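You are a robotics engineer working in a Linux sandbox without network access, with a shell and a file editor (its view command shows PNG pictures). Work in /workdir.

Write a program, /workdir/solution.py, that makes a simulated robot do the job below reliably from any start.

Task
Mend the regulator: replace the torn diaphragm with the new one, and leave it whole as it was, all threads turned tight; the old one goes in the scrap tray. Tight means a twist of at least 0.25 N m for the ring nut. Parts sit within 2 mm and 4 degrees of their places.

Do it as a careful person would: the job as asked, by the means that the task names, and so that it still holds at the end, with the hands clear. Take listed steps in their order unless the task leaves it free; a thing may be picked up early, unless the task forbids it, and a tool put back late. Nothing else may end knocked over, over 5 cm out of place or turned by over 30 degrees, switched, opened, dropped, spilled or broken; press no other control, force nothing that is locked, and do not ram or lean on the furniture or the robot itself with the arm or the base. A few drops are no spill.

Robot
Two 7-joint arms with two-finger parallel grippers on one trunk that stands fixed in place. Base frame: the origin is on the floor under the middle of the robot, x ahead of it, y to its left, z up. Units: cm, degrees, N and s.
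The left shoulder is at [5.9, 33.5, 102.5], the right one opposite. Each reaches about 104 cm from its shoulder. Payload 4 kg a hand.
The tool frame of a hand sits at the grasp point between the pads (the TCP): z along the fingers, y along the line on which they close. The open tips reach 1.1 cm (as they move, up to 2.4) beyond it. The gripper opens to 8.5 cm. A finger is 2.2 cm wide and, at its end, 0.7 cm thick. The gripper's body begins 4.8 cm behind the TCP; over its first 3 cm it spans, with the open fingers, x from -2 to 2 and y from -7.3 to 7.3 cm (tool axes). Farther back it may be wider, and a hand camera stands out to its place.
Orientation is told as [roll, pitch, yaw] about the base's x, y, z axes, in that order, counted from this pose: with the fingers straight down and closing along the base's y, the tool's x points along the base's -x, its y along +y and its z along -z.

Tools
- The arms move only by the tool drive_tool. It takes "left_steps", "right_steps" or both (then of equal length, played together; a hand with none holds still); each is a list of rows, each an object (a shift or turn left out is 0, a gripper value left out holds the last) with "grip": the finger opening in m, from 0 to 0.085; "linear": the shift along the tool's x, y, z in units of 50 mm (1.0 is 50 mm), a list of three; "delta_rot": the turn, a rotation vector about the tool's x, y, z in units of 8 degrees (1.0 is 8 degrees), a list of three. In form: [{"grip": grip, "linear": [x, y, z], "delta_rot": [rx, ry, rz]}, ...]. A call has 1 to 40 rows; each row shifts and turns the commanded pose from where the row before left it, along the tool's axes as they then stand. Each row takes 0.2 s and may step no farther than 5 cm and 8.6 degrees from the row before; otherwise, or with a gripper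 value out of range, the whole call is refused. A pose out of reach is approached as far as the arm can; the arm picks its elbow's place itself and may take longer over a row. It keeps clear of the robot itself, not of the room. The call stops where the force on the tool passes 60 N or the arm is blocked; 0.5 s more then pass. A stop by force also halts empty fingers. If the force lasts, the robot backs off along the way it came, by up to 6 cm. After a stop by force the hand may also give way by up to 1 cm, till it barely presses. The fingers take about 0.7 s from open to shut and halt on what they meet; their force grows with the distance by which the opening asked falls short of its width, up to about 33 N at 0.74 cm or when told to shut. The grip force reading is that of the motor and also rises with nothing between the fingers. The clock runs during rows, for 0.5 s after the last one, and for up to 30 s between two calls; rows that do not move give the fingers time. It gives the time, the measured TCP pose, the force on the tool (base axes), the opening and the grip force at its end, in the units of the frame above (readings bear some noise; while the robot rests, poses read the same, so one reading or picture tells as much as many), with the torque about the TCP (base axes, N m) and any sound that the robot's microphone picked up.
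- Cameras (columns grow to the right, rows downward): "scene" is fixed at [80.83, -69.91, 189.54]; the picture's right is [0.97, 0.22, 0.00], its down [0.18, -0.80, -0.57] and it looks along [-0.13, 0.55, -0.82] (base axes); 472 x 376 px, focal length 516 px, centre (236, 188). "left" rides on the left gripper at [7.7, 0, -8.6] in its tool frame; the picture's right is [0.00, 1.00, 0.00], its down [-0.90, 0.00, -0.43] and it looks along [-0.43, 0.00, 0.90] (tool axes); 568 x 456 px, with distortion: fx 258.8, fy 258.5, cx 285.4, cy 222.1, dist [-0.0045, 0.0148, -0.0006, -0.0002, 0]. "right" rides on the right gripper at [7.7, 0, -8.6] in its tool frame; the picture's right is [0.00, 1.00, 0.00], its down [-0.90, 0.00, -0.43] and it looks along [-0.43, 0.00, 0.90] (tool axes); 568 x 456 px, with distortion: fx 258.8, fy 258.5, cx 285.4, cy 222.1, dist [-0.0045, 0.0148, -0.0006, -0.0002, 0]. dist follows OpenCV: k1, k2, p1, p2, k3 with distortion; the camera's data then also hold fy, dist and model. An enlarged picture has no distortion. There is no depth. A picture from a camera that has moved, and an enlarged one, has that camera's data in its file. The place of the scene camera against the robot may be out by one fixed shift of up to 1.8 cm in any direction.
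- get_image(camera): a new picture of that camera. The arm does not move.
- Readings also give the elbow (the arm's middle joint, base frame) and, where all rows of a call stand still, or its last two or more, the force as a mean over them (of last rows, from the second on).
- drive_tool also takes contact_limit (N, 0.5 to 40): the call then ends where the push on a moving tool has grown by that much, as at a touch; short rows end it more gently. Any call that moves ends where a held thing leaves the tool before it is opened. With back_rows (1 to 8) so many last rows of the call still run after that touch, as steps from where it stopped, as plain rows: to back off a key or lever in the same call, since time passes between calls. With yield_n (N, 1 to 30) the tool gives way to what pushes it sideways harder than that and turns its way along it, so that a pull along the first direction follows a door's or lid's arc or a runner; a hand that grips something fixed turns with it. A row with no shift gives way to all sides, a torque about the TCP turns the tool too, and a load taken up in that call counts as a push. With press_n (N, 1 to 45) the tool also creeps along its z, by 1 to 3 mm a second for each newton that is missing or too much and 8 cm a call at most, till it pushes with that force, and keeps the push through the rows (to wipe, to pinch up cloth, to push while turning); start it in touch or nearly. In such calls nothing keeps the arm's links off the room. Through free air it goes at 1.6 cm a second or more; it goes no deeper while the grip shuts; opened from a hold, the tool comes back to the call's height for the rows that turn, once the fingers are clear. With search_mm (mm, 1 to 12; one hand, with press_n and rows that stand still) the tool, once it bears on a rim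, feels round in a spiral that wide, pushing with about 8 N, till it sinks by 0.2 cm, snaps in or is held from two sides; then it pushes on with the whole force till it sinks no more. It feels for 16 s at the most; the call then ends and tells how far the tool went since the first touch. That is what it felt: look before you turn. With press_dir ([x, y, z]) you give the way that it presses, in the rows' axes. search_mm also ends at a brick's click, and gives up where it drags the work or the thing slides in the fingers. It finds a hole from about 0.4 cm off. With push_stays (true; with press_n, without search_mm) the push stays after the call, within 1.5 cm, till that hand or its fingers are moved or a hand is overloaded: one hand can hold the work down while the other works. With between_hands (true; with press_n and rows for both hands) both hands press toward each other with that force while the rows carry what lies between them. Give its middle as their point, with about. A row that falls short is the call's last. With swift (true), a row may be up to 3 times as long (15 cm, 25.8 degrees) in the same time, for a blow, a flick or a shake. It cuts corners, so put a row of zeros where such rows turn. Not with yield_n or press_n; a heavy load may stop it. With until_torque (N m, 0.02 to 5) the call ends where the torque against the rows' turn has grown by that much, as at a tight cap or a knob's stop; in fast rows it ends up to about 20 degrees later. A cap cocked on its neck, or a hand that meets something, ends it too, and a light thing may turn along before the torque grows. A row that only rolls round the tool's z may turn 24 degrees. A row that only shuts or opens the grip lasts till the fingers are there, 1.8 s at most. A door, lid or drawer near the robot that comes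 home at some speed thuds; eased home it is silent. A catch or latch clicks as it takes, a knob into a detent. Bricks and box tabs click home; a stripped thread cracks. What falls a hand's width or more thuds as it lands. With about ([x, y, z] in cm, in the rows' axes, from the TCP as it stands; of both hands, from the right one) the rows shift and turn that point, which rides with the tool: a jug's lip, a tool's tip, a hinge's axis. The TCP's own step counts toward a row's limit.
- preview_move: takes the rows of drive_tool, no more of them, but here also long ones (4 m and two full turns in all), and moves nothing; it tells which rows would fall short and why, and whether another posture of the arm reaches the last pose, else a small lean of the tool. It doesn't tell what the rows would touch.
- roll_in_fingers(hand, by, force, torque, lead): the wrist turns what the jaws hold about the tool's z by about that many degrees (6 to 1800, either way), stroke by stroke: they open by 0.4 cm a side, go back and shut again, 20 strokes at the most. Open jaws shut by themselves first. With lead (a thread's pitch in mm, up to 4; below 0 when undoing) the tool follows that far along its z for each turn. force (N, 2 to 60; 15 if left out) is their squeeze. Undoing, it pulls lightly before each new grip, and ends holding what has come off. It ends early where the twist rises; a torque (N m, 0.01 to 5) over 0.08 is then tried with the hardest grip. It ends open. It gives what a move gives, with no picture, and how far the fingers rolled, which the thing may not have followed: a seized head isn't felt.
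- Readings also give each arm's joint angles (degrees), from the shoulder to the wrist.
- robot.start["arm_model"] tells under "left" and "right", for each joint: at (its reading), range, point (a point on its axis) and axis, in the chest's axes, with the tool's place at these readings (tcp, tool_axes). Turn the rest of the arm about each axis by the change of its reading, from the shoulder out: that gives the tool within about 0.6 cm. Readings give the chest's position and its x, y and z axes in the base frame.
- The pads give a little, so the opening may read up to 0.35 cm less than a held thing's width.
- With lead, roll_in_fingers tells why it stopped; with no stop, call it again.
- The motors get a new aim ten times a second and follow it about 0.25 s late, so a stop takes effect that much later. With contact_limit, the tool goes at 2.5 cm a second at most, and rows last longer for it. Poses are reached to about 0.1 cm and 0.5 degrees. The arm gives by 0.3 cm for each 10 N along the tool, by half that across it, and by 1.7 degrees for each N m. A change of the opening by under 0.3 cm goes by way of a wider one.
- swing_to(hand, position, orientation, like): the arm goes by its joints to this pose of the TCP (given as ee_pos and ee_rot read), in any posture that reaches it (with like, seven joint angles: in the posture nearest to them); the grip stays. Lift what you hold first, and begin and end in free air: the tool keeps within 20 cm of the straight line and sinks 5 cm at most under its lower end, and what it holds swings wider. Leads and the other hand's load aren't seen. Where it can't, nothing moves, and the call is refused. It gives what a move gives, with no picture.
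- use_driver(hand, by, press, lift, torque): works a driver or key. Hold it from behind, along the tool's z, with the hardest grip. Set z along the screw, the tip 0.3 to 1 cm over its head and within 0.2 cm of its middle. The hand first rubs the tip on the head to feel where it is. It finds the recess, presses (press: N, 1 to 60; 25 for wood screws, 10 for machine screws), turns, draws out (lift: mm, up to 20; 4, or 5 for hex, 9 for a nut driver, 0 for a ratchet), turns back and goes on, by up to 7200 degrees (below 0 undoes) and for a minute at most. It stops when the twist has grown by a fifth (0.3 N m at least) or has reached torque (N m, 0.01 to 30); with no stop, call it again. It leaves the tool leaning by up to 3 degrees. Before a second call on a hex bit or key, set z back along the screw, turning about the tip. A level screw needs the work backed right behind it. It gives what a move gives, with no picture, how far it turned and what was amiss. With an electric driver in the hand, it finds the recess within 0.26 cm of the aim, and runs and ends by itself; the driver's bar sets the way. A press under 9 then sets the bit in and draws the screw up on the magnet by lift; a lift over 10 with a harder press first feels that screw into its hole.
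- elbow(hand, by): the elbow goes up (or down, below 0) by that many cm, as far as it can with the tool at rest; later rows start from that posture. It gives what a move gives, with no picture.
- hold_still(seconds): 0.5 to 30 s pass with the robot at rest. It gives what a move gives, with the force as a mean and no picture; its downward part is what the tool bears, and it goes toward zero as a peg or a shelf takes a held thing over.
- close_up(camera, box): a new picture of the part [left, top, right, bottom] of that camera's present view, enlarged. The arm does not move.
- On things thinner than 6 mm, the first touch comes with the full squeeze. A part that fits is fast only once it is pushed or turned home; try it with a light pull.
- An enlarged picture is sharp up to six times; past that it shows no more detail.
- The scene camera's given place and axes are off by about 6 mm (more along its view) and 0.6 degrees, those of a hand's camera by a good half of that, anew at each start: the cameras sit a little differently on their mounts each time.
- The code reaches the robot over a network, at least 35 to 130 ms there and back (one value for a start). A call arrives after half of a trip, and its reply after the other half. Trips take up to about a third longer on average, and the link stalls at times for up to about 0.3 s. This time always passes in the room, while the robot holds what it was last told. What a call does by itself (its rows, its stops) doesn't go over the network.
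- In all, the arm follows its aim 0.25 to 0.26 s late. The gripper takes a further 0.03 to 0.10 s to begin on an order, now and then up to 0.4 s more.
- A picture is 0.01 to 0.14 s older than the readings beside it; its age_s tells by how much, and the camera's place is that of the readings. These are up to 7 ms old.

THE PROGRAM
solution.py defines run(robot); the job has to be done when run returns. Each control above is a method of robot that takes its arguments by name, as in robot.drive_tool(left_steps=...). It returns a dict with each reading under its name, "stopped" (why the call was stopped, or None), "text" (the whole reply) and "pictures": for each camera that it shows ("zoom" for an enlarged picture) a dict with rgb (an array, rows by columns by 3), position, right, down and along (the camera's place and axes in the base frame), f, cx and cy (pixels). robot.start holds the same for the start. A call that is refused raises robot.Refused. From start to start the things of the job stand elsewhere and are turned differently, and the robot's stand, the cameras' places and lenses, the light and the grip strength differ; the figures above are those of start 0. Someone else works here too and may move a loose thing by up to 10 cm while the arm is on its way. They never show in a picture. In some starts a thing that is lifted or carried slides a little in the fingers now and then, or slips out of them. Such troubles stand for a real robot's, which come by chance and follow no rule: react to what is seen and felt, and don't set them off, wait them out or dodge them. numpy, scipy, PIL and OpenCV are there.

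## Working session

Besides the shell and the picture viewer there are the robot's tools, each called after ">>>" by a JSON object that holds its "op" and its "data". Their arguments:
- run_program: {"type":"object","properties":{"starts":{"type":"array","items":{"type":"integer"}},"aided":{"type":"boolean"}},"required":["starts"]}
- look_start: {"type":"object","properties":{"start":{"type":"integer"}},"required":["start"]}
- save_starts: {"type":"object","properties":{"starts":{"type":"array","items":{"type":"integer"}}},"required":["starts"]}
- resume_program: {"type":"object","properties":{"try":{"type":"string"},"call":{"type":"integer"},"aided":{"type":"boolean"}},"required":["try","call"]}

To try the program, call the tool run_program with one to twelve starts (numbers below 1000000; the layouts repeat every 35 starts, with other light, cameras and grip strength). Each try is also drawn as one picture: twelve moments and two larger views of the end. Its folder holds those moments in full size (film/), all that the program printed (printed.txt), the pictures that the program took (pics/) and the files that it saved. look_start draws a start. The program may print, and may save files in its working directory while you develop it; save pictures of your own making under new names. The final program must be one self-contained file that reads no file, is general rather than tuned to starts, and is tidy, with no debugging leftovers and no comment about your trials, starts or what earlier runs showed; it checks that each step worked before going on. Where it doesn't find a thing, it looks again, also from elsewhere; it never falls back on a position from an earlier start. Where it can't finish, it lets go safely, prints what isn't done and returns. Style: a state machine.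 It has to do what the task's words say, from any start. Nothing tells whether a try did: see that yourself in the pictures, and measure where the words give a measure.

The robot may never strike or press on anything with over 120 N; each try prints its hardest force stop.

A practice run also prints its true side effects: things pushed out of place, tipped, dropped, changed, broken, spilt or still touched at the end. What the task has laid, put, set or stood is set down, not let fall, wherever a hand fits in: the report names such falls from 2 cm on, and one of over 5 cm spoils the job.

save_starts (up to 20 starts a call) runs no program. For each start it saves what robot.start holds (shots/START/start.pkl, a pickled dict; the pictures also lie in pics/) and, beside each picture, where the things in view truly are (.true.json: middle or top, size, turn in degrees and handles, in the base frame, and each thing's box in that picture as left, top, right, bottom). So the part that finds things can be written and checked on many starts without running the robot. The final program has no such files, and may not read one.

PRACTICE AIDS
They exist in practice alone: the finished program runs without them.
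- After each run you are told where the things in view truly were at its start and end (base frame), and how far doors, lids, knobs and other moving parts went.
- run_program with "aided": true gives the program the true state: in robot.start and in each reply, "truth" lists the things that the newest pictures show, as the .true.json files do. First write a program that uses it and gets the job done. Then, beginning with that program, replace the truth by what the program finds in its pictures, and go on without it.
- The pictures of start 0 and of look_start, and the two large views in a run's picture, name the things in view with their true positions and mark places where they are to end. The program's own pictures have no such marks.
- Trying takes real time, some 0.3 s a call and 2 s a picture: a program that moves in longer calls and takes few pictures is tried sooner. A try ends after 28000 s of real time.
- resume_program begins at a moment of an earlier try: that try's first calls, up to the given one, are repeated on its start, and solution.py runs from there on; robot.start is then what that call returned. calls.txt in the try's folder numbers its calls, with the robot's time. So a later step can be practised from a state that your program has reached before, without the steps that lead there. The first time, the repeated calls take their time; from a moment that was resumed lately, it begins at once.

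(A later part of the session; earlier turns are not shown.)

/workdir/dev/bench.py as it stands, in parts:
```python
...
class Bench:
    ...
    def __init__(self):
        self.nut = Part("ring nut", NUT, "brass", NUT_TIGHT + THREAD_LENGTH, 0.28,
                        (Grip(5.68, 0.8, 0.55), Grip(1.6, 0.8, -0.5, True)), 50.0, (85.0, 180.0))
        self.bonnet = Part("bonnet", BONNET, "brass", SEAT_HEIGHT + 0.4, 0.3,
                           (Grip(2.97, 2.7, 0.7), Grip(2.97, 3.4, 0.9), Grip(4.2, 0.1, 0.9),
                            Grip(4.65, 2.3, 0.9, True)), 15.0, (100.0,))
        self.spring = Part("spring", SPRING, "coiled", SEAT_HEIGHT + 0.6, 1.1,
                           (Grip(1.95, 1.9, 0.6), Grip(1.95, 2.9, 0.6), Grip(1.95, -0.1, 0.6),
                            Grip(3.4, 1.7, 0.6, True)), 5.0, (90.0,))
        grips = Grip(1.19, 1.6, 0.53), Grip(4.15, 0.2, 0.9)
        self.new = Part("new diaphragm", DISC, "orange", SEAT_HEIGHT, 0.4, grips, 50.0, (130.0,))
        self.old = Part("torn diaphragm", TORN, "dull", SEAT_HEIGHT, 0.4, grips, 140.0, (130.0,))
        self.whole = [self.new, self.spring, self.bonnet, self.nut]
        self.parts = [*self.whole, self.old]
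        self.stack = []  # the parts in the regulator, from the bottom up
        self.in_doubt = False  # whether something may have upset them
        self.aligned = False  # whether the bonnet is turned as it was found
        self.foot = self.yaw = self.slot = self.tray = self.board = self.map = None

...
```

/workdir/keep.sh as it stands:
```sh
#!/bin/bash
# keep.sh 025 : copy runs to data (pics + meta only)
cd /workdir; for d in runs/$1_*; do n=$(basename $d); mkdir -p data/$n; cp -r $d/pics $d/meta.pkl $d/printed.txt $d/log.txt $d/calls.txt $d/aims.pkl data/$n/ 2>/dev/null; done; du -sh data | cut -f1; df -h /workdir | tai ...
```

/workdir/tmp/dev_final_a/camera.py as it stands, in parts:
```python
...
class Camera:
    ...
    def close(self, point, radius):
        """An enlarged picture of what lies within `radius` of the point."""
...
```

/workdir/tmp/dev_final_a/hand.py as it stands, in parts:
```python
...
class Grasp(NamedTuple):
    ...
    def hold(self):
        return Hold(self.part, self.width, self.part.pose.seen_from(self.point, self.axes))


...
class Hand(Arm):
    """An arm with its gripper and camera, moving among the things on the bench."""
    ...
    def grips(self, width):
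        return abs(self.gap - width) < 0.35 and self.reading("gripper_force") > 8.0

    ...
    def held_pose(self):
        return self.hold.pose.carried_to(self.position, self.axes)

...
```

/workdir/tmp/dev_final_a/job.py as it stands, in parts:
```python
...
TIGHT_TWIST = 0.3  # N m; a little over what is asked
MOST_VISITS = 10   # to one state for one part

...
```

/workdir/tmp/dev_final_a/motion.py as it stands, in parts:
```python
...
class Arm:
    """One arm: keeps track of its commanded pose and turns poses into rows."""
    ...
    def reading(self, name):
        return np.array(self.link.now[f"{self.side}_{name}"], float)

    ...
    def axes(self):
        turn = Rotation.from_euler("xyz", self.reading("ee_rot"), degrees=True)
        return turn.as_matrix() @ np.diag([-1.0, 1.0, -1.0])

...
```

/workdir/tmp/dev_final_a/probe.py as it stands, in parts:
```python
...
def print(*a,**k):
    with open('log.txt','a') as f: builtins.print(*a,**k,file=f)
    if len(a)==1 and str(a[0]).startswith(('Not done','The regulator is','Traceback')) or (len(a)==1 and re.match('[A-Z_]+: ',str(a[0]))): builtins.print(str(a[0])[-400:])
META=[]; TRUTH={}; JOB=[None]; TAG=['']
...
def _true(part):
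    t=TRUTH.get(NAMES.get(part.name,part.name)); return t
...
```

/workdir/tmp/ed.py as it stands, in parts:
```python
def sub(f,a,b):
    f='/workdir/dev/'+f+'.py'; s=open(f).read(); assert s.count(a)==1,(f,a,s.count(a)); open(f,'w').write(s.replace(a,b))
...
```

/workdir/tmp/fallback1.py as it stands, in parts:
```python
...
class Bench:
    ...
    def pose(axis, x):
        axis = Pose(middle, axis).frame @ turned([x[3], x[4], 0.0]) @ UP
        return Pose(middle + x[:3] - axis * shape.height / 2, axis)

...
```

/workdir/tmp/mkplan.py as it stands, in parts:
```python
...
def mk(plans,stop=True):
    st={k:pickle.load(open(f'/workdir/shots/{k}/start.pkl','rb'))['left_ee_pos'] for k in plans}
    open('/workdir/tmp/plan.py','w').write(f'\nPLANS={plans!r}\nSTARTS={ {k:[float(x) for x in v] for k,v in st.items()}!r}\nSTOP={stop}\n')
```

```bash
cd /workdir && cat > dev/release.py <<'EOF'


# ---- development only: pictures round the release of a tilted part
def _snap(h,what,part):
    h.camera.close(h.position+2*h.axes[:,2],6.0); t=_true(part)
    print('    SNAP#%d'%len(META),what,'thought %.0f'%(h.held_pose().tilt if h.hold else -1),'true',t and (t['centre'],t['tilt']),'F',h.reading('ft_force'),'gap %.2f %.0fN'%(h.gap,h.reading('gripper_force')),'tcp',h.position)
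_lower2=Hand.lower
def lower2(self,*a):
    odd=self.held_pose().tilt>20
    if odd: _snap(self,'hover',self.hold.part)
    _lower2(self,*a)
    if odd: _snap(self,'touch',self.hold.part)
Hand.lower=lower2
_withdraw=Hand.withdraw
def withdraw(self):
    if not(self.hold and self.held_pose().tilt>20 and self.grips(self.hold.width)): return _withdraw(self)
    part=self.hold.part; sg=self.set_grip
    def set_grip(w): sg(w); _snap(self,'opened',part)
    self.set_grip=set_grip
    try: _withdraw(self)
    finally: del self.set_grip
    _snap(self,'backed',part)
Hand.withdraw=withdraw
_take2=Hand.take
def take2(self,g):
    odd=g.part.pose.tilt>20
    _take2(self,g)
    if odd: _snap(self,'taken',g.part)
Hand.take=take2
EOF
cd tmp && python3 -c "
from mkplan import mk
p=[('ring nut','tilt',85),('ring nut','over',170)]
mk({2041:p,2:p,7:p,13:p})" && cd .. && ./build.sh dev/probe.py dev/tumble.py dev/release.py tmp/plan.py; grep -n "SABOTAGE\|take\|drop\|LOCATE" data/037_start0/log.txt | cut -c1-170
```

```text
2435 solution.py
16:  LOCATE#28 new diaphragm at [64.38  5.67 74.54] -> (array([64.06,  6.05, 75.04]), 'tilt 0') true ([64.0, 6.0, 75.1], 0) 2.7s
19:    drop right [70.28 -5.12 74.04] slant -0 lean 0 twist 133
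23:  SABOTAGE ring nut tilt 85
25:    take right ring nut w 5.7 lean0 60 tool lean 60
27:    drop right [70.28 -5.12 74.04] slant 60 lean 25 twist 97
56:  LOCATE#35 ring nut at [68.47 -1.61 74.54] -> (array([68.32, -1.67, 74.98]), 'tilt 179') true ([68.3, -1.7, 74.8], 180) 6.8s
58:  SABOTAGE ring nut over 170
59:    take right ring nut w 5.7 lean0 150 tool lean 30
61:    drop right [70.28 -5.12 74.04] slant 150 lean 20 twist -115
90:  LOCATE#40 ring nut at [70.3  -4.94 74.54] -> (array([70.25, -5.2 , 74.94]), 'tilt 179') true ([70.3, -5.2, 74.8], 180) 8.1s
92:    take right ring nut w 5.7 lean0 150 tool lean 30
94:    drop right [ 61.28 -14.12  74.04] slant 150 lean 65 twist 41
107:  LOCATE#45 ring nut at [ 63.2  -11.38  74.54] -> (array([ 63.06, -11.26,  74.92]), 'tilt 179') true ([63.1, -11.3, 74.8], 180) 3.8s
109:    take right ring nut w 5.7 lean0 150 tool lean 30
111:    drop right [ 61.28 -14.12  74.04] slant 150 lean 65 twist 42
130:  LOCATE#50 ring nut at [ 62.44 -14.19  74.54] -> (array([ 61.68, -13.7 ,  76.78]), 'tilt 90') true ([61.7, -13.6, 76.9], 90) 5.1s
132:    take right ring nut w 5.7 lean0 60 tool lean 25
134:    drop right [55.28 10.88 74.04] slant 60 lean 60 twist -26
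```

>>> {"op": "run_program", "data": {"starts": [2041,2,7,13], "aided": true}}

```text
start 2041: the program ran to its end; ended at 381 s after 225 calls; force stops 0; side effects: none; picture: runs/055_start2041/film.png
truly, at the start (base frame, cm): diaphragm middle [57.6, -10.3, 75.1], turned 19.0 degrees; bonnet middle [60.8, 1.4, 82.3], turned -45.0 degrees; ring nut middle [60.8, 1.4, 80.2], turned -45.0 degrees; scrap tray top [76.1, -17.0, 74.4], turned -84.0 degrees; scrap tray middle [76.1, -17.0, 75.2], turned -84.0 degrees
truly, at the end (base frame, cm): diaphragm middle [57.6, -10.3, 75.1], turned 19.0 degrees; bonnet middle [60.8, 1.4, 82.3], turned -44.0 degrees; ring nut middle [70.8, 6.5, 74.8], turned -157.0 degrees; scrap tray top [76.1, -17.0, 74.4], turned -84.0 degrees
Not done: the new diaphragm is not in its place; the ring nut is not in its place; the torn diaphragm is not in the scrap tray; the ring nut is not tightened

start 2: the program ran to its end; ended at 383 s after 232 calls; force stops 0; side effects: none; picture: runs/055_start2/film.png
truly, at the start (base frame, cm): diaphragm middle [67.4, -20.6, 75.1], turned 65.0 degrees; bonnet middle [57.3, -2.1, 82.3], turned -45.0 degrees; ring nut middle [57.3, -2.1, 80.2], turned -45.0 degrees; scrap tray top [88.1, -20.5, 74.4], turned -30.0 degrees
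truly, at the end (base frame, cm): 
truly, parts that move: brown kit box inner wall turns from 90 (shut) to 0 (open) degrees: 0 at the start, 0 to 0 on the way, 0 at the end; brown kit box right front ear turns from 90 (shut) to 0 (open) degrees: -0 at the start, -0 to -0 on the way, -0 at the end
Not done: the new diaphragm is not in its place; the ring nut is not in its place; the torn diaphragm is not in the scrap tray; the ring nut is not tightened

start 7: the program ran to its end; ended at 437 s after 246 calls; force stops 0; side effects: none; picture: runs/055_start7/film.png
truly, at the start (base frame, cm): diaphragm middle [55.6, -9.5, 75.1], turned 0.0 degrees; bonnet middle [60.8, 1.4, 82.3], turned -45.0 degrees; ring nut middle [60.8, 1.4, 80.2], turned -45.0 degrees; scrap tray top [70.8, -15.8, 74.4], turned -51.0 degrees; scrap tray middle [70.8, -15.8, 75.2], turned -51.0 degrees
truly, at the end (base frame, cm): diaphragm middle [55.6, -9.5, 75.1], turned 0.0 degrees; bonnet middle [60.8, 1.5, 82.3], turned -45.0 degrees; ring nut middle [50.9, -2.4, 74.8], turned 155.0 degrees; scrap tray top [70.8, -15.8, 74.4], turned -51.0 degrees
Not done: the new diaphragm is not in its place; the ring nut is not in its place; the torn diaphragm is not in the scrap tray; the ring nut is not tightened

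start 13: the program ran to its end; ended at 390 s after 227 calls; force stops 0; side effects: none; picture: runs/055_start13/film.png
truly, at the start (base frame, cm): diaphragm middle [67.9, 16.2, 75.1], turned -125.0 degrees; bonnet middle [64.3, 4.9, 82.3], turned -45.0 degrees; ring nut middle [64.3, 4.9, 80.2], turned -45.0 degrees; scrap tray top [73.4, -14.8, 74.4], turned 131.0 degrees
truly, at the end (base frame, cm): diaphragm middle [67.9, 16.2, 75.1], turned -125.0 degrees; bonnet middle [64.3, 5.0, 82.3], turned -46.0 degrees; ring nut middle [62.3, -6.0, 74.8], turned 18.0 degrees; scrap tray top [73.4, -14.8, 74.4], turned 131.0 degrees
Not done: the new diaphragm is not in its place; the ring nut is not in its place; the torn diaphragm is not in the scrap tray; the ring nut is not tightened
```

```bash
cd /workdir && ./keep.sh 055; for s in 2041 2 7 13; do echo == $s; grep "SABOTAGE\|take\|drop\|LOCATE\|SNAP\|lower\|: the\|: some" data/055_start$s/log.txt | cut -c1-175; done
```

```text
2.7G
/dev/vda        252G   11G   71G  13% /
== 2041
  LOCATE#28 new diaphragm at [ 58.01 -10.44  74.48] -> (array([ 57.6 , -10.34,  75.01]), 'tilt 0') true ([57.6, -10.3, 75.1], 0) 2.5s
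    drop left [70.82  6.43 73.98] slant 0 lean 0 twist 132
    lower 0.01
  SABOTAGE ring nut tilt 85
    take left ring nut w 5.7 lean0 60 tool lean 60
    drop left [70.82  6.43 73.98] slant 60 lean 25 twist -98
  LOCATE#36 ring nut at [69.41  4.3  74.48] -> (array([69.48,  4.17, 74.89]), 'tilt 178') true ([69.5, 4.2, 74.8], 180) 4.9s
  SABOTAGE ring nut over 170
    take left ring nut w 5.7 lean0 150 tool lean 30
    SNAP#37 taken thought 180 true ([69.5, 4.2, 74.8], 180) F [ 0.4 -1.1 -1. ] gap 5.62 36N tcp [69.31  5.06 76.4 ]
    drop left [70.82  6.43 73.98] slant 150 lean 20 twist 125
    SNAP#38 hover thought 170 true ([70.8, 6.4, 77.3], 170) F [ 0.5 -0.2 -1.5] gap 5.62 36N tcp [70.68  7.06 78.96]
    lower -0.03
    SNAP#39 touch thought 170 true ([70.8, 6.4, 75.2], 171) F [-0.9  0.6  0.2] gap 5.62 35N tcp [70.71  7.02 76.93]
    SNAP#40 opened thought -1 true ([70.8, 6.5, 74.8], 180) F [-0.1  1.1  0.7] gap 7.29 0N tcp [70.71  7.02 76.93]
    SNAP#41 backed thought -1 true ([70.8, 6.5, 74.8], 180) F [ 0.3 -0.7  0.1] gap 7.29 0N tcp [70.33  8.6  81.11]
  LOCATE#46 ring nut at [70.68  6.41 74.48] -> (array([70.83,  6.49, 74.99]), 'tilt 180') true ([70.8, 6.5, 74.8], 180) 5.9s
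    take left ring nut w 5.7 lean0 150 tool lean 30
    SNAP#47 taken thought 180 true ([70.8, 6.5, 74.8], 180) F [-0.5  0.5 -0.3] gap 5.69 36N tcp [70.5   7.38 76.41]
    drop left [59.82 14.43 73.98] slant 150 lean 65 twist 36
    SNAP#48 hover thought 85 true ([59.8, 14.4, 78.6], 85) F [-0.4  0.2 -1.2] gap 5.69 35N tcp [58.2  13.92 79.48]
    lower 0.14
    SNAP#49 touch thought 85 true ([59.9, 14.4, 76.9], 86) F [ 0.   0.8 -0.6] gap 5.69 36N tcp [58.27 13.91 77.72]
    SNAP#50 opened thought -1 true ([60.0, 15.4, 76.9], 95) F [ 0.1 -0.4  1.1] gap 7.33 1N tcp [58.16 13.96 77.71]
    SNAP#51 backed thought -1 true ([59.8, 15.2, 76.8], 90) F [ 0.2  0.1 -0.2] gap 7.33 0N tcp [54.32 12.85 79.64]
  LOCATE#56 ring nut at [59.44 14.64 74.48] -> (array([59.81, 15.24, 76.47]), 'tilt 88') true ([59.8, 15.2, 76.8], 90) 3.0s
    take left ring nut w 5.7 lean0 60 tool lean 25
    SNAP#57 taken thought 85 true ([59.9, 15.2, 76.8], 90) F [-0.2  0.3  0.1] gap 5.71 35N tcp [60.91 15.44 78.03]
    drop left [70.82  6.43 73.98] slant 60 lean 60 twist -23
    lower 0.20
Not done: the new diaphragm is not in its place; the ring nut is not in its place; the torn diaphragm is not in the scrap tray; the ring nut is not tightened
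== 2
  LOCATE#18 new diaphragm at [ 67.37 -20.41  74.53] -> (array([ 67.41, -20.6 ,  75.11]), 'tilt 0') true ([67.4, -20.6, 75.1], 0) 2.8s
    drop right [66.27  1.87 74.03] slant 0 lean 0 twist 126
    lower 0.01
  SABOTAGE ring nut tilt 85
    take left ring nut w 5.7 lean0 60 tool lean 60
    drop left [66.27  1.87 74.03] slant 60 lean 25 twist -93
  LOCATE#36 ring nut at [66.12 -1.55 74.53] -> (array([66.05, -1.72, 75.28]), 'tilt 173') true ([66.1, -1.7, 75.2], 171) 4.7s
  SABOTAGE ring nut over 170
    take left ring nut w 5.7 lean0 160 tool lean 13
    SNAP#37 taken thought 173 true ([66.1, -1.8, 75.2], 171) F [-0.4  0.3 -0.9] gap 5.66 22N tcp [65.92 -1.97 76.45]
    drop left [66.27  1.87 74.03] slant 160 lean 10 twist -85
    SNAP#38 hover thought 170 true ([66.4, 1.8, 77.2], 168) F [ 0.5  0.  -1.1] gap 5.66 23N tcp [66.26  1.63 78.43]
    lower -0.33
    SNAP#39 touch thought 170 true ([66.3, 1.7, 74.9], 178) F [-0.4  0.8  1.3] gap 5.66 23N tcp [66.24  1.58 76.13]
    SNAP#40 opened thought -1 true ([66.3, 1.7, 74.8], 180) F [ 0.2 -0.2  0.5] gap 7.38 0N tcp [66.24  1.57 76.14]
    SNAP#41 backed thought -1 true ([66.3, 1.7, 74.8], 180) F [ 0.3 -0.9 -0.1] gap 7.38 0N tcp [65.98  0.84 80.62]
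  LOCATE#46 ring nut at [66.26  1.8  74.53] -> (array([66.26,  1.7 , 74.83]), 'tilt 180') true ([66.3, 1.7, 74.8], 180) 3.5s
    take left ring nut w 5.7 lean0 150 tool lean 30
    SNAP#47 taken thought 180 true ([66.2, 1.7, 74.8], 180) F [ 0.7  0.1 -0.1] gap 5.64 22N tcp [65.88  2.64 76.5 ]
    drop left [43.27 -2.13 74.03] slant 150 lean 65 twist 106
    SNAP#48 hover thought 85 true ([43.3, -2.1, 78.6], 85) F [ 0.9  0.4 -1.1] gap 5.64 23N tcp [42.48 -3.68 79.5 ]
    lower 0.03
    SNAP#49 touch thought 85 true ([43.3, -2.1, 76.9], 85) F [-0.3 -0.5 -0.4] gap 5.64 22N tcp [42.54 -3.66 77.72]
    SNAP#50 opened thought -1 true ([43.1, -1.7, 76.9], 90) F [ 0.4  1.  -0.2] gap 7.25 0N tcp [42.53 -3.66 77.72]
    SNAP#51 backed thought -1 true ([43.1, -1.7, 76.9], 90) F [-0.4  0.2 -0.2] gap 7.25 0N tcp [40.55 -7.24 79.64]
  LOCATE#56 ring nut at [43.05 -2.74 74.53] -> (array([43.14, -1.63, 76.85]), 'tilt 90') true ([43.1, -1.7, 76.9], 90) 2.1s
    take left ring nut w 5.7 lean0 30 tool lean 55
    SNAP#57 taken thought 85 true ([43.2, -1.7, 76.8], 90) F [-0.8  0.3  2.4] gap 5.68 23N tcp [42.53 -3.18 77.95]
    drop left [66.27  1.87 74.03] slant 30 lean 30 twist -92
    lower -0.05
Not done: the new diaphragm is not in its place; the ring nut is not in its place; the torn diaphragm is not in the scrap tray; the ring nut is not tightened
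== 7
  LOCATE#28 new diaphragm at [55.25 -9.56 74.52] -> (array([55.61, -9.55, 75.07]), 'tilt 0') true ([55.6, -9.5, 75.1], 0) 2.3s
    drop left [50.82 -2.58 74.02] slant -0 lean 0 twist 134
    lower 0.02
  SABOTAGE ring nut tilt 85
    take left ring nut w 5.7 lean0 60 tool lean 60
    drop left [66.82 28.42 74.02] slant 60 lean 25 twist 109
  LOCATE#40 ring nut at [65.95 33.06 74.52] -> (array([65.92, 32.84, 74.93]), 'tilt 178') true ([65.9, 32.8, 74.8], 180) 4.2s
  SABOTAGE ring nut over 170
    take left ring nut w 5.7 lean0 150 tool lean 30
    SNAP#41 taken thought 180 true ([65.9, 32.9, 74.8], 180) F [-0.3  0.  -0.1] gap 5.64 30N tcp [66.19 33.61 76.47]
    drop left [50.82 -2.58 74.02] slant 150 lean 20 twist 108
    SNAP#42 hover thought 170 true ([50.9, -2.5, 77.0], 170) F [ 0.2  0.2 -1.8] gap 5.64 31N tcp [51.07 -2.02 78.79]
    lower 0.01
    SNAP#43 touch thought 170 true ([50.9, -2.6, 75.3], 173) F [-0.1  0.8 -0.7] gap 5.64 31N tcp [51.11 -2.18 77.05]
    SNAP#44 opened thought -1 true ([50.9, -2.6, 74.8], 180) F [-0.7  0.3  0.2] gap 7.30 0N tcp [51.14 -2.19 77.06]
    SNAP#45 backed thought -1 true ([50.9, -2.6, 74.8], 180) F [0.9 0.7 0.3] gap 7.30 0N tcp [51.8  -0.64 81.13]
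  LOCATE#50 ring nut at [50.67 -2.8  74.52] -> (array([50.91, -2.59, 74.85]), 'tilt 179') true ([50.9, -2.6, 74.8], 180) 2.8s
    take right ring nut w 5.7 lean0 150 tool lean 30
    SNAP#51 taken thought 180 true ([50.8, -2.6, 74.8], 180) F [-0.5  0.6 -0.8] gap 5.71 30N tcp [51.02 -3.61 76.36]
    drop right [50.82 -2.58 74.02] slant 150 lean 65 twist -98
    SNAP#52 hover thought 85 true ([50.8, -2.5, 78.7], 85) F [ 0.   0.3 -1.6] gap 5.71 30N tcp [50.07 -1.02 79.57]
    lower 0.08
    SNAP#53 touch thought 85 true ([50.9, -2.5, 76.9], 85) F [-1.2  0.3  1.4] gap 5.71 31N tcp [50.16 -1.05 77.77]
    SNAP#54 opened thought -1 true ([50.2, -3.1, 76.8], 90) F [-0.6  0.1  1.5] gap 7.31 0N tcp [50.16 -1.05 77.77]
    SNAP#55 backed thought -1 true ([50.2, -3.1, 76.9], 90) F [ 0.7 -0.4  0.5] gap 7.31 0N tcp [48.22  2.6  79.56]
  LOCATE#60 ring nut at [48.97 -2.87 74.52] -> (array([50.13, -3.08, 76.84]), 'tilt 91') true ([50.2, -3.1, 76.9], 90) 1.9s
    take right ring nut w 5.7 lean0 30 tool lean 55
    SNAP#61 taken thought 85 true ([50.1, -3.2, 76.8], 90) F [-0.2 -0.5  2.7] gap 5.67 31N tcp [50.67 -4.52 77.88]
    drop right [50.82 -2.58 74.02] slant 30 lean 30 twist -96
    lower -0.08
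Not done: the new diaphragm is not in its place; the ring nut is not in its place; the torn diaphragm is not in the scrap tray; the ring nut is not tightened
== 13
  LOCATE#18 new diaphragm at [67.95 16.01 74.48] -> (array([67.94, 16.18, 75.05]), 'tilt 1') true ([67.9, 16.2, 75.1], 0) 2.7s
    drop left [62.37 -6.04 73.98] slant -0 lean 0 twist 104
    lower 0.04
  SABOTAGE ring nut tilt 85
    take left ring nut w 5.7 lean0 60 tool lean 60
    drop left [62.37 -6.04 73.98] slant 60 lean 25 twist -100
  LOCATE#36 ring nut at [62.32 -6.99 74.48] -> (array([62.21, -5.78, 76.82]), 'tilt 90') true ([62.2, -5.8, 76.9], 90) 2.8s
  SABOTAGE ring nut over 170
    take right ring nut w 5.7 lean0 -100 tool lean 15
    SNAP#37 taken thought 85 true ([62.1, -5.8, 76.8], 90) F [-0.2 -0.2 -0.1] gap 5.68 22N tcp [62.43 -5.48 78.61]
    drop right [62.37 -6.04 73.98] slant -100 lean 70 twist 20
    SNAP#38 hover thought 170 true ([62.3, -6.2, 77.0], 175) F [ 0.4 -0.3 -2.2] gap 5.68 22N tcp [61.07 -7.4  77.6 ]
    lower -0.05
    SNAP#39 touch thought 170 true ([62.4, -6.1, 75.1], 175) F [ 0.1 -0.2  0.4] gap 5.68 22N tcp [61.09 -7.29 75.72]
    SNAP#40 opened thought -1 true ([62.3, -6.1, 74.8], 180) F [ 0.3 -0.1  0.7] gap 7.36 0N tcp [61.09 -7.29 75.72]
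    SNAP#41 backed thought -1 true ([62.3, -6.1, 74.8], 180) F [ 0.7 -0.1 -0.4] gap 7.36 0N tcp [ 58.1  -10.27  77.34]
  LOCATE#46 ring nut at [62.27 -6.21 74.48] -> (array([62.31, -6.07, 74.85]), 'tilt 179') true ([62.3, -6.1, 74.8], 180) 2.5s
    take right ring nut w 5.7 lean0 150 tool lean 30
    SNAP#47 taken thought 180 true ([62.3, -6.1, 74.8], 180) F [ 0.4 -0.1  0.2] gap 5.65 22N tcp [62.96 -6.76 76.45]
    drop right [60.37 -4.04 73.98] slant 150 lean 65 twist -72
    SNAP#48 hover thought 85 true ([60.3, -4.0, 78.6], 85) F [-0.5  0.1 -1.6] gap 5.65 22N tcp [59.01 -2.85 79.41]
    lower 0.09
    SNAP#49 touch thought 85 true ([60.3, -4.1, 76.9], 85) F [ 0.4 -0.4  0.7] gap 5.65 22N tcp [59.07 -2.88 77.65]
    SNAP#50 opened thought -1 true ([60.8, -3.9, 76.9], 90) F [ 0.5  0.  -0.1] gap 7.27 0N tcp [59.07 -2.87 77.64]
    SNAP#51 backed thought -1 true ([60.8, -3.9, 76.9], 90) F [-0.6 -1.1 -0.4] gap 7.27 0N tcp [56.06  0.01 79.62]
  LOCATE#56 ring nut at [60.29 -3.18 74.48] -> (array([60.79, -3.83, 76.79]), 'tilt 90') true ([60.8, -3.9, 76.9], 90) 3.0s
    take right ring nut w 5.7 lean0 50 tool lean 37
    SNAP#57 taken thought 85 true ([60.8, -3.9, 76.8], 90) F [-0.1  0.6 -0.5] gap 5.69 22N tcp [61.53 -4.87 77.81]
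    drop right [62.37 -6.04 73.98] slant 50 lean 50 twist -49
    lower -0.02
Not done: the new diaphragm is not in its place; the ring nut is not in its place; the torn diaphragm is not in the scrap tray; the ring nut is not tightened
```

```bash
cd /workdir/tmp && cat > e.py <<'EOF'
from ed import *
sub('bench','50.0, (85.0, 180.0))','50.0, (90.0, 180.0))')
sub('job','MOST_VISITS = 10 ','MOST_VISITS = 16 ')
EOF
python3 e.py && python3 -c "
from mkplan import mk
p=[('ring nut','tilt',85),('ring nut','over',170)]*2
mk({2041:p,0:p,5:p,16:p,9:p})" && cd .. && ./build.sh dev/probe.py dev/tumble.py dev/release.py tmp/plan.py
```

```text
2435 solution.py
```

>>> {"op": "run_program", "data": {"starts": [2041,0,5,16,9], "aided": true}}

```text
start 2041: the program ran to its end; ended at 774 s after 447 calls; force stops 0; side effects: none; picture: runs/056_start2041/film.png
truly, at the start (base frame, cm): diaphragm middle [57.6, -10.3, 75.1], turned 19.0 degrees; bonnet middle [60.8, 1.4, 82.3], turned -45.0 degrees; ring nut middle [60.8, 1.4, 80.2], turned -45.0 degrees; scrap tray top [76.1, -17.0, 74.4], turned -84.0 degrees; scrap tray middle [76.1, -17.0, 75.2], turned -84.0 degrees
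truly, at the end (base frame, cm): diaphragm middle [57.6, -10.3, 75.1], turned 19.0 degrees; bonnet middle [60.8, 1.4, 82.3], turned -44.0 degrees; ring nut middle [70.8, 6.4, 74.8], turned -126.0 degrees; scrap tray top [77.0, -22.6, 74.4], turned -77.0 degrees
LAY_ASIDE: the ring nut is not in the fingers
LAY_ASIDE: the ring nut is not in the fingers
LAY_ASIDE: the ring nut is not where it was
LAY_ASIDE: the ring nut is not in the fingers
Not done: the new diaphragm is not in its place; the ring nut is not in its place; the torn diaphragm is not in the scrap tray; the ring nut is not tightened

start 0: the program ran to its end; ended at 556 s after 331 calls; force stops 0; side effects: none; picture: runs/056_start0/film.png
truly, at the start (base frame, cm): diaphragm middle [64.0, 6.0, 75.1], turned -63.0 degrees; bonnet middle [57.3, -2.1, 82.3], turned -45.0 degrees; ring nut middle [57.3, -2.1, 80.2], turned -45.0 degrees; scrap tray top [74.4, -18.2, 74.4], turned -59.0 degrees; scrap tray middle [74.4, -18.2, 75.2], turned -59.0 degrees
truly, at the end (base frame, cm): diaphragm middle [64.0, 6.0, 75.1], turned -63.0 degrees; bonnet middle [57.2, -2.1, 82.3], turned -45.0 degrees; ring nut middle [61.3, -14.2, 74.8], turned 28.0 degrees; scrap tray top [74.4, -18.2, 74.4], turned -59.0 degrees
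LAY_ASIDE: the ring nut is not in the fingers
Not done: the new diaphragm is not in its place; the ring nut is not in its place; the torn diaphragm is not in the scrap tray; the ring nut is not tightened

start 5: the program ran to its end; ended at 464 s after 289 calls; force stops 0; side effects: none; picture: runs/056_start5/film.png
truly, at the start (base frame, cm): diaphragm middle [71.0, -20.5, 75.1], turned -146.0 degrees; bonnet middle [64.3, 5.0, 82.3], turned -45.0 degrees; ring nut middle [64.3, 5.0, 80.2], turned -45.0 degrees; scrap tray top [77.6, -7.6, 74.4], turned -44.0 degrees; scrap tray middle [77.6, -7.6, 75.2], turned -44.0 degrees
truly, at the end (base frame, cm): diaphragm middle [71.0, -20.5, 75.1], turned -146.0 degrees; bonnet middle [64.3, 5.0, 82.3], turned -46.0 degrees; ring nut middle [72.4, 10.9, 74.8], turned -17.0 degrees; scrap tray top [77.6, -7.6, 74.4], turned -44.0 degrees
truly, parts that move: brown kit box inner wall turns from 90 (shut) to 0 (open) degrees: 0 at the start, 0 to 0 on the way, 0 at the end; brown kit box wall top turns from 90 (shut) to 0 (open) degrees: -0 at the start, -0 to -0 on the way, -0 at the end; brown kit box right front ear turns from 90 (shut) to 0 (open) degrees: -0 at the start, -0 to -0 on the way, -0 at the end
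Not done: the new diaphragm is not in its place; the ring nut is not in its place; the torn diaphragm is not in the scrap tray; the ring nut is not tightened

start 16: the program ran to its end; ended at 588 s after 342 calls; force stops 0; side effects: none; picture: runs/056_start16/film.png
truly, at the start (base frame, cm): diaphragm middle [62.6, -14.0, 75.1], turned -176.0 degrees; bonnet middle [60.8, 1.4, 82.3], turned -45.0 degrees; ring nut middle [60.8, 1.4, 80.2], turned -45.0 degrees; scrap tray top [73.9, -20.9, 74.4], turned 172.0 degrees; scrap tray middle [73.9, -20.9, 75.2], turned 172.0 degrees
truly, at the end (base frame, cm): diaphragm middle [62.6, -14.0, 75.1], turned -176.0 degrees; bonnet middle [60.8, 1.4, 82.3], turned -44.0 degrees; ring nut middle [66.7, 9.6, 74.8], turned 98.0 degrees; torn diaphragm middle [60.8, 1.4, 80.7], turned -45.0 degrees; scrap tray top [73.9, -20.9, 74.4], turned 172.0 degrees
Not done: the new diaphragm is not in its place; the ring nut is not in its place; the torn diaphragm is not in the scrap tray; the ring nut is not tightened

start 9: the program ran to its end; ended at 613 s after 390 calls; force stops 0; side effects: none; picture: runs/056_start9/film.png
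truly, at the start (base frame, cm): diaphragm middle [71.8, 1.0, 75.1], turned -152.0 degrees; bonnet middle [60.8, 1.4, 82.3], turned -45.0 degrees; ring nut middle [60.8, 1.4, 80.2], turned -45.0 degrees; scrap tray top [74.7, -13.6, 74.4], turned 108.0 degrees
truly, at the end (base frame, cm): diaphragm middle [71.8, 1.0, 75.1], turned -152.0 degrees; bonnet middle [60.8, 1.4, 82.3], turned -44.0 degrees; ring nut middle [66.9, 10.3, 74.8], turned -49.0 degrees; scrap tray top [74.7, -13.6, 74.4], turned 108.0 degrees
LAY_ASIDE: the ring nut is not in the fingers
Not done: the new diaphragm is not in its place; the ring nut is not in its place; the torn diaphragm is not in the scrap tray; the ring nut is not tightened
```

```bash
cd /workdir && ./keep.sh 056 >/dev/null; for s in 2041 0 9; do echo == $s; grep "SABOTAGE\|take \|drop\|LOCATE\|SNAP.*\(opened\|backed\|touch\)\|: the\|: some\|   !\|sabotage" data/056_start$s/log.txt | cut -c1-150 | sed 's/F \[.*//'; done; for s in 5 16; do echo == $s; grep "SABOTAGE\|SNAP.*\(opened\|backed\|touch\)\|: the\|: some\|   !" data/056_start$s/log.txt | cut -c1-150 | sed 's/F \[.*//'; done
```

```text
== 2041
  LOCATE#28 new diaphragm at [ 58.02 -10.47  74.52] -> (array([ 57.61, -10.36,  75.02]), 'tilt 0') true ([57.6, -10.3, 75.1], 0) 2.4s
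    drop left [70.81  6.42 74.02] slant -0 lean 0 twist 132
  SABOTAGE ring nut tilt 85
    take left ring nut w 5.7 lean0 60 tool lean 60
    drop left [70.81  6.42 74.02] slant 60 lean 25 twist -98
  (sabotage) the ring nut is not in the fingers
  LOCATE#36 ring nut at [69.35  4.12 74.52] -> (array([69.4 ,  4.04, 74.92]), 'tilt 178') true ([69.4, 4.0, 74.8], 180) 5.4s
  SABOTAGE ring nut over 170
    take left ring nut w 5.7 lean0 150 tool lean 30
    drop left [70.81  6.42 74.02] slant 150 lean 20 twist 126
    SNAP#39 touch thought 170 true ([70.9, 6.3, 74.8], 180) 
    SNAP#40 opened thought -1 true ([70.9, 6.3, 74.8], 180) 
    SNAP#41 backed thought -1 true ([70.9, 6.3, 74.8], 180) 
  LOCATE#46 ring nut at [70.74  6.29 74.52] -> (array([70.82,  6.37, 74.89]), 'tilt 178') true ([70.9, 6.3, 74.8], 180) 4.6s
    take left ring nut w 5.7 lean0 150 tool lean 30
    drop left [66.81 17.42 74.02] slant 150 lean 60 twist -92
   ! 319.3 ['heard: thud', 'stopped in row 23 (left hand): the held thing left the tool; the commanded pose is now the measured one']
LAY_ASIDE: the ring nut is not in the fingers
  LOCATE#52 ring nut at [73.52 -6.16 74.52] -> (array([74.  , -8.65, 74.97]), 'tilt 179') true ([74.0, -8.7, 74.8], 180) 4.8s
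    take left ring nut w 5.7 lean0 150 tool lean 30
    drop left [66.81 17.42 74.02] slant 150 lean 60 twist -93
   ! 378.6 ['stopped in row 11 (left hand): the held thing left the tool; the commanded pose is now the measured one']
LAY_ASIDE: the ring nut is not in the fingers
  LOCATE#58 ring nut at [72.75 -4.56 74.52] -> (array([72.91, -4.65, 74.93]), 'tilt 179') true ([72.9, -4.6, 74.8], 180) 4.7s
    take right ring nut w 5.7 lean0 150 tool lean 30
    drop right [46.81  1.42 74.02] slant 150 lean 60 twist -108
    SNAP#61 touch thought 90 true ([46.9, 1.5, 76.8], 90) 
    SNAP#62 opened thought -1 true ([46.9, 1.5, 76.9], 90) 
    SNAP#63 backed thought -1 true ([46.9, 1.5, 76.9], 90) 
  LOCATE#68 ring nut at [46.75  2.53 74.52] -> (array([46.86,  1.43, 76.91]), 'tilt 90') true ([46.9, 1.5, 76.9], 90) 1.9s
    take right ring nut w 5.7 lean0 40 tool lean 50
    drop right [70.81  6.42 74.02] slant 40 lean 40 twist 63
LAY_ASIDE: the ring nut is not where it was
  LOCATE#75 ring nut at [70.9   6.48 74.52] -> (array([70.87,  6.33, 74.92]), 'tilt 179') true ([70.9, 6.3, 74.8], 180) 4.7s
    take left ring nut w 5.7 lean0 150 tool lean 30
    drop left [66.81 17.42 74.02] slant 150 lean 60 twist -91
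    SNAP#78 touch thought 90 true ([66.8, 17.4, 76.8], 90) 
    SNAP#79 opened thought -1 true ([66.4, 17.5, 76.9], 90) 
    SNAP#80 backed thought -1 true ([66.4, 17.5, 76.9], 90) 
  LOCATE#85 ring nut at [66.42 18.33 74.52] -> (array([66.41, 17.54, 76.85]), 'tilt 90') true ([66.4, 17.5, 76.9], 90) 1.8s
    take left ring nut w 5.7 lean0 70 tool lean 20
    drop left [70.81  6.42 74.02] slant 70 lean 70 twist -23
  SABOTAGE ring nut tilt 85
    take left ring nut w 5.7 lean0 60 tool lean 60
    drop left [70.81  6.42 74.02] slant 60 lean 25 twist -98
  (sabotage) the ring nut is not in the fingers
  LOCATE#93 ring nut at [69.35  3.65 74.52] -> (array([69.42,  3.56, 74.91]), 'tilt 177') true ([69.4, 3.5, 74.8], 180) 4.4s
  SABOTAGE ring nut over 170
    take left ring nut w 5.7 lean0 160 tool lean 20
    drop left [70.81  6.42 74.02] slant 160 lean 10 twist 113
    SNAP#96 touch thought 170 true ([70.9, 6.4, 74.8], 180) 
    SNAP#97 opened thought -1 true ([70.9, 6.4, 74.8], 180) 
    SNAP#98 backed thought -1 true ([70.9, 6.4, 74.8], 180) 
  LOCATE#103 ring nut at [70.77  6.42 74.52] -> (array([70.84,  6.44, 74.94]), 'tilt 178') true ([70.9, 6.4, 74.8], 180) 6.1s
    take left ring nut w 5.7 lean0 150 tool lean 30
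    drop left [66.81 17.42 74.02] slant 150 lean 60 twist -91
   ! 707.3 ['heard: thud', 'stopped in row 26 (left hand): the held thing left the tool; the commanded pose is now the measured one']
LAY_ASIDE: the ring nut is not in the fingers
  LOCATE#109 ring nut at [67.29  2.07 74.52] -> (array([67.25,  1.24, 75.18]), 'tilt 11') true ([67.2, 1.2, 75.3], 11) 3.5s
    take left ring nut w 5.7 lean0 10 tool lean 1
    drop left [70.81  6.42 74.02] slant 10 lean 10 twist 52
Not done: the new diaphragm is not in its place; the ring nut is not in its place; the torn diaphragm is not in the scrap tray; the ring nut is not ti
== 0
  LOCATE#28 new diaphragm at [64.51  5.92 74.57] -> (array([64.05,  6.05, 75.06]), 'tilt 0') true ([64.0, 6.0, 75.1], 0) 2.3s
    drop right [68.29 -7.12 74.07] slant 0 lean 0 twist 134
   ! 204.2 ['stopped in row 6 (right hand): the held thing left the tool; the commanded pose is now the measured one']
LAY_ASIDE: the ring nut is not in the fingers
  LOCATE#32 ring nut at [57.29 -2.12 84.57] -> (array([57.19, -2.29, 83.24]), 'tilt 27') true ([57.2, -2.3, 83.2], 25) 2.5s
    take right ring nut w 5.7 lean0 5 tool lean 24
    drop right [70.29 -5.12 74.07] slant 5 lean 5 twist 8
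  LOCATE#38 ring nut at [70.31 -5.24 74.57] -> (array([70.38, -5.09, 74.81]), 'tilt 2') true ([70.4, -5.1, 74.8], 0) 4.5s
  LOCATE#41 bonnet at [57.29 -2.12 83.57] -> (array([57.24, -2.15, 82.3 ]), 'tilt 0') true ([57.2, -2.1, 82.3], 0) 1.3s
  SABOTAGE ring nut tilt 85
    take right ring nut w 5.7 lean0 60 tool lean 60
    drop right [70.29 -5.12 74.07] slant 60 lean 25 twist 96
  (sabotage) the ring nut is not in the fingers
  LOCATE#47 ring nut at [70.01 -5.91 74.57] -> (array([69.85, -5.1 , 76.8 ]), 'tilt 89') true ([69.9, -5.1, 76.9], 90) 1.9s
  SABOTAGE ring nut over 170
    take left ring nut w 5.7 lean0 140 tool lean 52
    drop left [70.29 -5.12 74.07] slant 140 lean 30 twist -113
    SNAP#50 touch thought 170 true ([70.3, -5.1, 75.3], 10) 
    SNAP#51 opened thought -1 true ([70.5, -5.0, 74.8], 0) 
    SNAP#52 backed thought -1 true ([70.5, -5.0, 74.8], 0) 
  LOCATE#57 ring nut at [70.37 -4.88 74.57] -> (array([70.51, -5.04, 74.75]), 'tilt 2') true ([70.5, -5.0, 74.8], 0) 5.0s
  SABOTAGE ring nut tilt 85
    take right ring nut w 5.7 lean0 60 tool lean 60
    drop right [70.29 -5.12 74.07] slant 60 lean 25 twist 97
  (sabotage) the ring nut is not in the fingers
  LOCATE#63 ring nut at [68.16 -1.39 74.57] -> (array([68.24, -1.21, 74.96]), 'tilt 178') true ([68.3, -1.2, 74.8], 180) 4.5s
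  SABOTAGE ring nut over 170
    take right ring nut w 5.7 lean0 150 tool lean 30
    drop right [70.29 -5.12 74.07] slant 150 lean 20 twist -107
    SNAP#66 touch thought 170 true ([70.3, -5.1, 74.8], 179) 
    SNAP#67 opened thought -1 true ([70.3, -5.1, 74.8], 180) 
    SNAP#68 backed thought -1 true ([70.3, -5.1, 74.8], 180) 
  LOCATE#73 ring nut at [70.16 -4.96 74.57] -> (array([70.28, -5.12, 74.88]), 'tilt 178') true ([70.3, -5.1, 74.8], 180) 4.6s
    take right ring nut w 5.7 lean0 150 tool lean 30
    drop right [ 61.29 -14.12  74.07] slant 150 lean 60 twist 39
    SNAP#76 touch thought 90 true ([61.4, -14.0, 76.8], 91) 
    SNAP#77 opened thought -1 true ([60.6, -13.6, 76.8], 90) 
    SNAP#78 backed thought -1 true ([60.3, -13.4, 76.9], 90) 
  LOCATE#83 ring nut at [ 60.27 -14.23  74.57] -> (array([ 60.29, -13.49,  76.88]), 'tilt 90') true ([60.3, -13.4, 76.9], 90) 2.1s
    take right ring nut w 5.7 lean0 70 tool lean 20
    drop right [ 61.29 -14.12  74.07] slant 70 lean 70 twist 40
Not done: the new diaphragm is not in its place; the ring nut is not in its place; the torn diaphragm is not in the scrap tray; the ring nut is not ti
== 9
  LOCATE#18 new diaphragm at [71.64  0.88 74.55] -> (array([71.85,  1.02, 75.01]), 'tilt 1') true ([71.8, 1.0, 75.1], 0) 2.8s
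    drop left [67.81  7.42 74.05] slant -0 lean 0 twist 133
  SABOTAGE ring nut tilt 85
    take left ring nut w 5.7 lean0 60 tool lean 60
    drop left [67.81  7.42 74.05] slant 60 lean 25 twist -83
  (sabotage) the ring nut is not in the fingers
  LOCATE#26 ring nut at [67.52  3.9  74.55] -> (array([67.48,  3.84, 75.28]), 'tilt 173') true ([67.5, 3.8, 75.2], 171) 5.0s
  SABOTAGE ring nut over 170
    take left ring nut w 5.7 lean0 -180 tool lean 7
    drop left [67.81  7.42 74.05] slant 180 lean 10 twist 23
    SNAP#29 touch thought 170 true ([68.0, 7.5, 75.1], 175) 
    SNAP#30 opened thought -1 true ([68.0, 7.5, 74.8], 180) 
    SNAP#31 backed thought -1 true ([68.0, 7.5, 74.8], 180) 
  LOCATE#36 ring nut at [67.87  7.26 74.55] -> (array([68.03,  7.47, 74.9 ]), 'tilt 179') true ([68.0, 7.5, 74.8], 180) 3.8s
    take left ring nut w 5.7 lean0 170 tool lean 10
    drop left [57.81 15.42 74.05] slant 170 lean 10 twist -16
    SNAP#39 touch thought 180 true ([57.9, 15.5, 74.8], 180) 
    SNAP#40 opened thought -1 true ([57.9, 15.5, 74.8], 180) 
    SNAP#41 backed thought -1 true ([57.9, 15.5, 74.8], 180) 
  LOCATE#46 ring nut at [57.69 15.44 74.55] -> (array([57.87, 15.53, 74.93]), 'tilt 179') true ([57.9, 15.5, 74.8], 180) 2.5s
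    take left ring nut w 5.7 lean0 150 tool lean 30
    drop left [57.81 15.42 74.05] slant 150 lean 60 twist 83
    SNAP#49 touch thought 90 true ([57.9, 15.5, 76.8], 90) 
    SNAP#50 opened thought -1 true ([57.9, 15.5, 76.8], 90) 
    SNAP#51 backed thought -1 true ([57.9, 15.5, 76.8], 90) 
  LOCATE#56 ring nut at [56.9  14.86 74.55] -> (array([57.83, 15.44, 76.79]), 'tilt 90') true ([57.9, 15.5, 76.8], 90) 2.0s
    take left ring nut w 5.7 lean0 40 tool lean 50
    drop left [66.81 10.42 74.05] slant 40 lean 40 twist 8
  SABOTAGE ring nut tilt 85
    take left ring nut w 5.7 lean0 60 tool lean 60
    drop left [67.81  7.42 74.05] slant 60 lean 25 twist -97
  (sabotage) the ring nut is not in the fingers
  LOCATE#64 ring nut at [66.23  4.33 74.55] -> (array([66.31,  4.17, 75.45]), 'tilt 170') true ([66.3, 4.2, 75.3], 170) 3.9s
  SABOTAGE ring nut over 170
    take left ring nut w 5.7 lean0 160 tool lean 10
    drop left [67.81  7.42 74.05] slant 160 lean 10 twist -70
    SNAP#67 touch thought 170 true ([67.8, 7.5, 74.8], 180) 
    SNAP#68 opened thought -1 true ([67.8, 7.5, 74.8], 180) 
    SNAP#69 backed thought -1 true ([67.8, 7.5, 74.8], 180) 
  LOCATE#74 ring nut at [67.77  7.63 74.55] -> (array([67.85,  7.52, 74.94]), 'tilt 179') true ([67.8, 7.5, 74.8], 180) 3.7s
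    take left ring nut w 5.7 lean0 170 tool lean 10
LAY_ASIDE: the ring nut is not in the fingers
  LOCATE#79 ring nut at [63.63 15.59 74.55] -> (array([63.86, 15.72, 74.94]), 'tilt 179') true ([67.2, 8.8, 74.8], 180) 2.3s
    take left ring nut w 5.7 lean0 150 tool lean 30
    drop left [50.81 -3.58 74.05] slant 150 lean 60 twist -52
    SNAP#82 touch thought 90 true ([50.6, -3.7, 76.8], 90) 
    SNAP#83 opened thought -1 true ([50.5, -3.7, 76.9], 90) 
    SNAP#84 backed thought -1 true ([50.5, -3.7, 76.9], 90) 
  LOCATE#99 ring nut at [50.26 -4.11 74.55] -> (array([50.53, -3.78, 76.81]), 'tilt 90') true ([50.5, -3.7, 76.9], 90) 1.8s
    take right ring nut w 5.7 lean0 40 tool lean 50
    drop right [66.81 10.42 74.05] slant 40 lean 30 twist 54
Not done: the new diaphragm is not in its place; the ring nut is not in its place; the torn diaphragm is not in the scrap tray; the ring nut is not ti
== 5
  SABOTAGE ring nut tilt 85
  SABOTAGE ring nut over 170
    SNAP#39 touch thought 170 true ([72.5, 11.0, 74.8], 179) 
    SNAP#40 opened thought -1 true ([72.5, 11.0, 74.8], 179) 
    SNAP#41 backed thought -1 true ([72.5, 11.0, 74.8], 179) 
    SNAP#49 touch thought 90 true ([67.3, 22.9, 76.8], 90) 
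    SNAP#50 opened thought -1 true ([67.7, 23.0, 76.9], 90) 
    SNAP#51 backed thought -1 true ([67.7, 23.0, 76.9], 90) 
  SABOTAGE ring nut tilt 85
  SABOTAGE ring nut over 170
    SNAP#67 touch thought 170 true ([72.4, 11.1, 75.3], 6) 
    SNAP#68 opened thought -1 true ([72.4, 10.9, 74.8], 0) 
    SNAP#69 backed thought -1 true ([72.4, 10.9, 74.8], 0) 
Not done: the new diaphragm is not in its place; the ring nut is not in its place; the torn diaphragm is not in the scrap tray; the ring nut is not ti
== 16
  SABOTAGE ring nut tilt 85
  SABOTAGE ring nut over 170
    SNAP#39 touch thought 170 true ([68.8, 7.5, 75.1], 175) 
    SNAP#40 opened thought -1 true ([68.9, 7.4, 74.8], 180) 
    SNAP#41 backed thought -1 true ([68.9, 7.4, 74.8], 180) 
    SNAP#49 touch thought 90 true ([53.8, -6.6, 76.8], 90) 
    SNAP#50 opened thought -1 true ([53.4, -6.9, 76.9], 90) 
    SNAP#51 backed thought -1 true ([53.4, -6.9, 76.9], 90) 
  SABOTAGE ring nut tilt 85
  SABOTAGE ring nut over 170
    SNAP#67 touch thought 170 true ([66.8, 9.4, 75.2], 171) 
    SNAP#68 opened thought -1 true ([66.7, 9.5, 74.8], 180) 
    SNAP#69 backed thought -1 true ([66.7, 9.5, 74.8], 180) 
    SNAP#77 touch thought 90 true ([46.9, 1.3, 76.8], 90) 
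    SNAP#78 opened thought -1 true ([47.2, 1.3, 76.9], 90) 
    SNAP#79 backed thought -1 true ([47.2, 1.3, 76.9], 90) 
Not done: the new diaphragm is not in its place; the ring nut is not in its place; the torn diaphragm is not in the scrap tray; the ring nut is not ti
```

>>> {"op": "save_starts", "data": {"starts": [46,81]}}

```text
shots/46: start.pkl, pics/000_scene.true.json, pics/000_right.true.json, pics/000_left.true.json
shots/81: start.pkl, pics/000_scene.true.json, pics/000_right.true.json, pics/000_left.true.json
```

```bash
cd /workdir && cat >> dev/release.py <<'EOF'
_drive4=Arm.drive
def drive4(self,st,*a,**k):
    t0=self.link.now['t']; j0=self.reading('joint angles'); held=self.hold and self.hold.part.name; p0=self.aim
    r=_drive4(self,st,*a,**k)
    if held and (len(st)>12 or 'left the tool' in (self.link.now['stopped'] or '')):
        print('    CARRY',held,len(st),'rows %.1fs'%(self.link.now['t']-t0),(self.link.now['stopped'] or '')[:18],'gap %.2f %.0fN'%(self.gap,self.reading('gripper_force')),p0,'->',self.position,j0,'->',self.reading('joint angles'))
    return r
Arm.drive=drive4
EOF
cd tmp && python3 -c "
from mkplan import mk
p=[('ring nut','tilt',85),('ring nut','over',170)]*2
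mk({2041:p,11:p,46:p,81:p})" && cd .. && ./build.sh dev/probe.py dev/tumble.py dev/release.py tmp/plan.py; grep -n " 31[0-9]\.\| 37[0-9]\.\| 70[0-9]\." runs/056_start2041/calls.txt
```

```text
2443 solution.py
182:182 311.5 s drive_tool
183:183 311.6 s close_up
184:184 314.1 s drive_tool
185:185 319.3 s drive_tool
210:210 371.7 s drive_tool
211:211 373.6 s drive_tool
212:212 373.7 s close_up
213:213 375.9 s drive_tool
214:214 378.6 s drive_tool
409:409 701.5 s drive_tool
410:410 707.3 s drive_tool
411:411 708.7 s drive_tool
```

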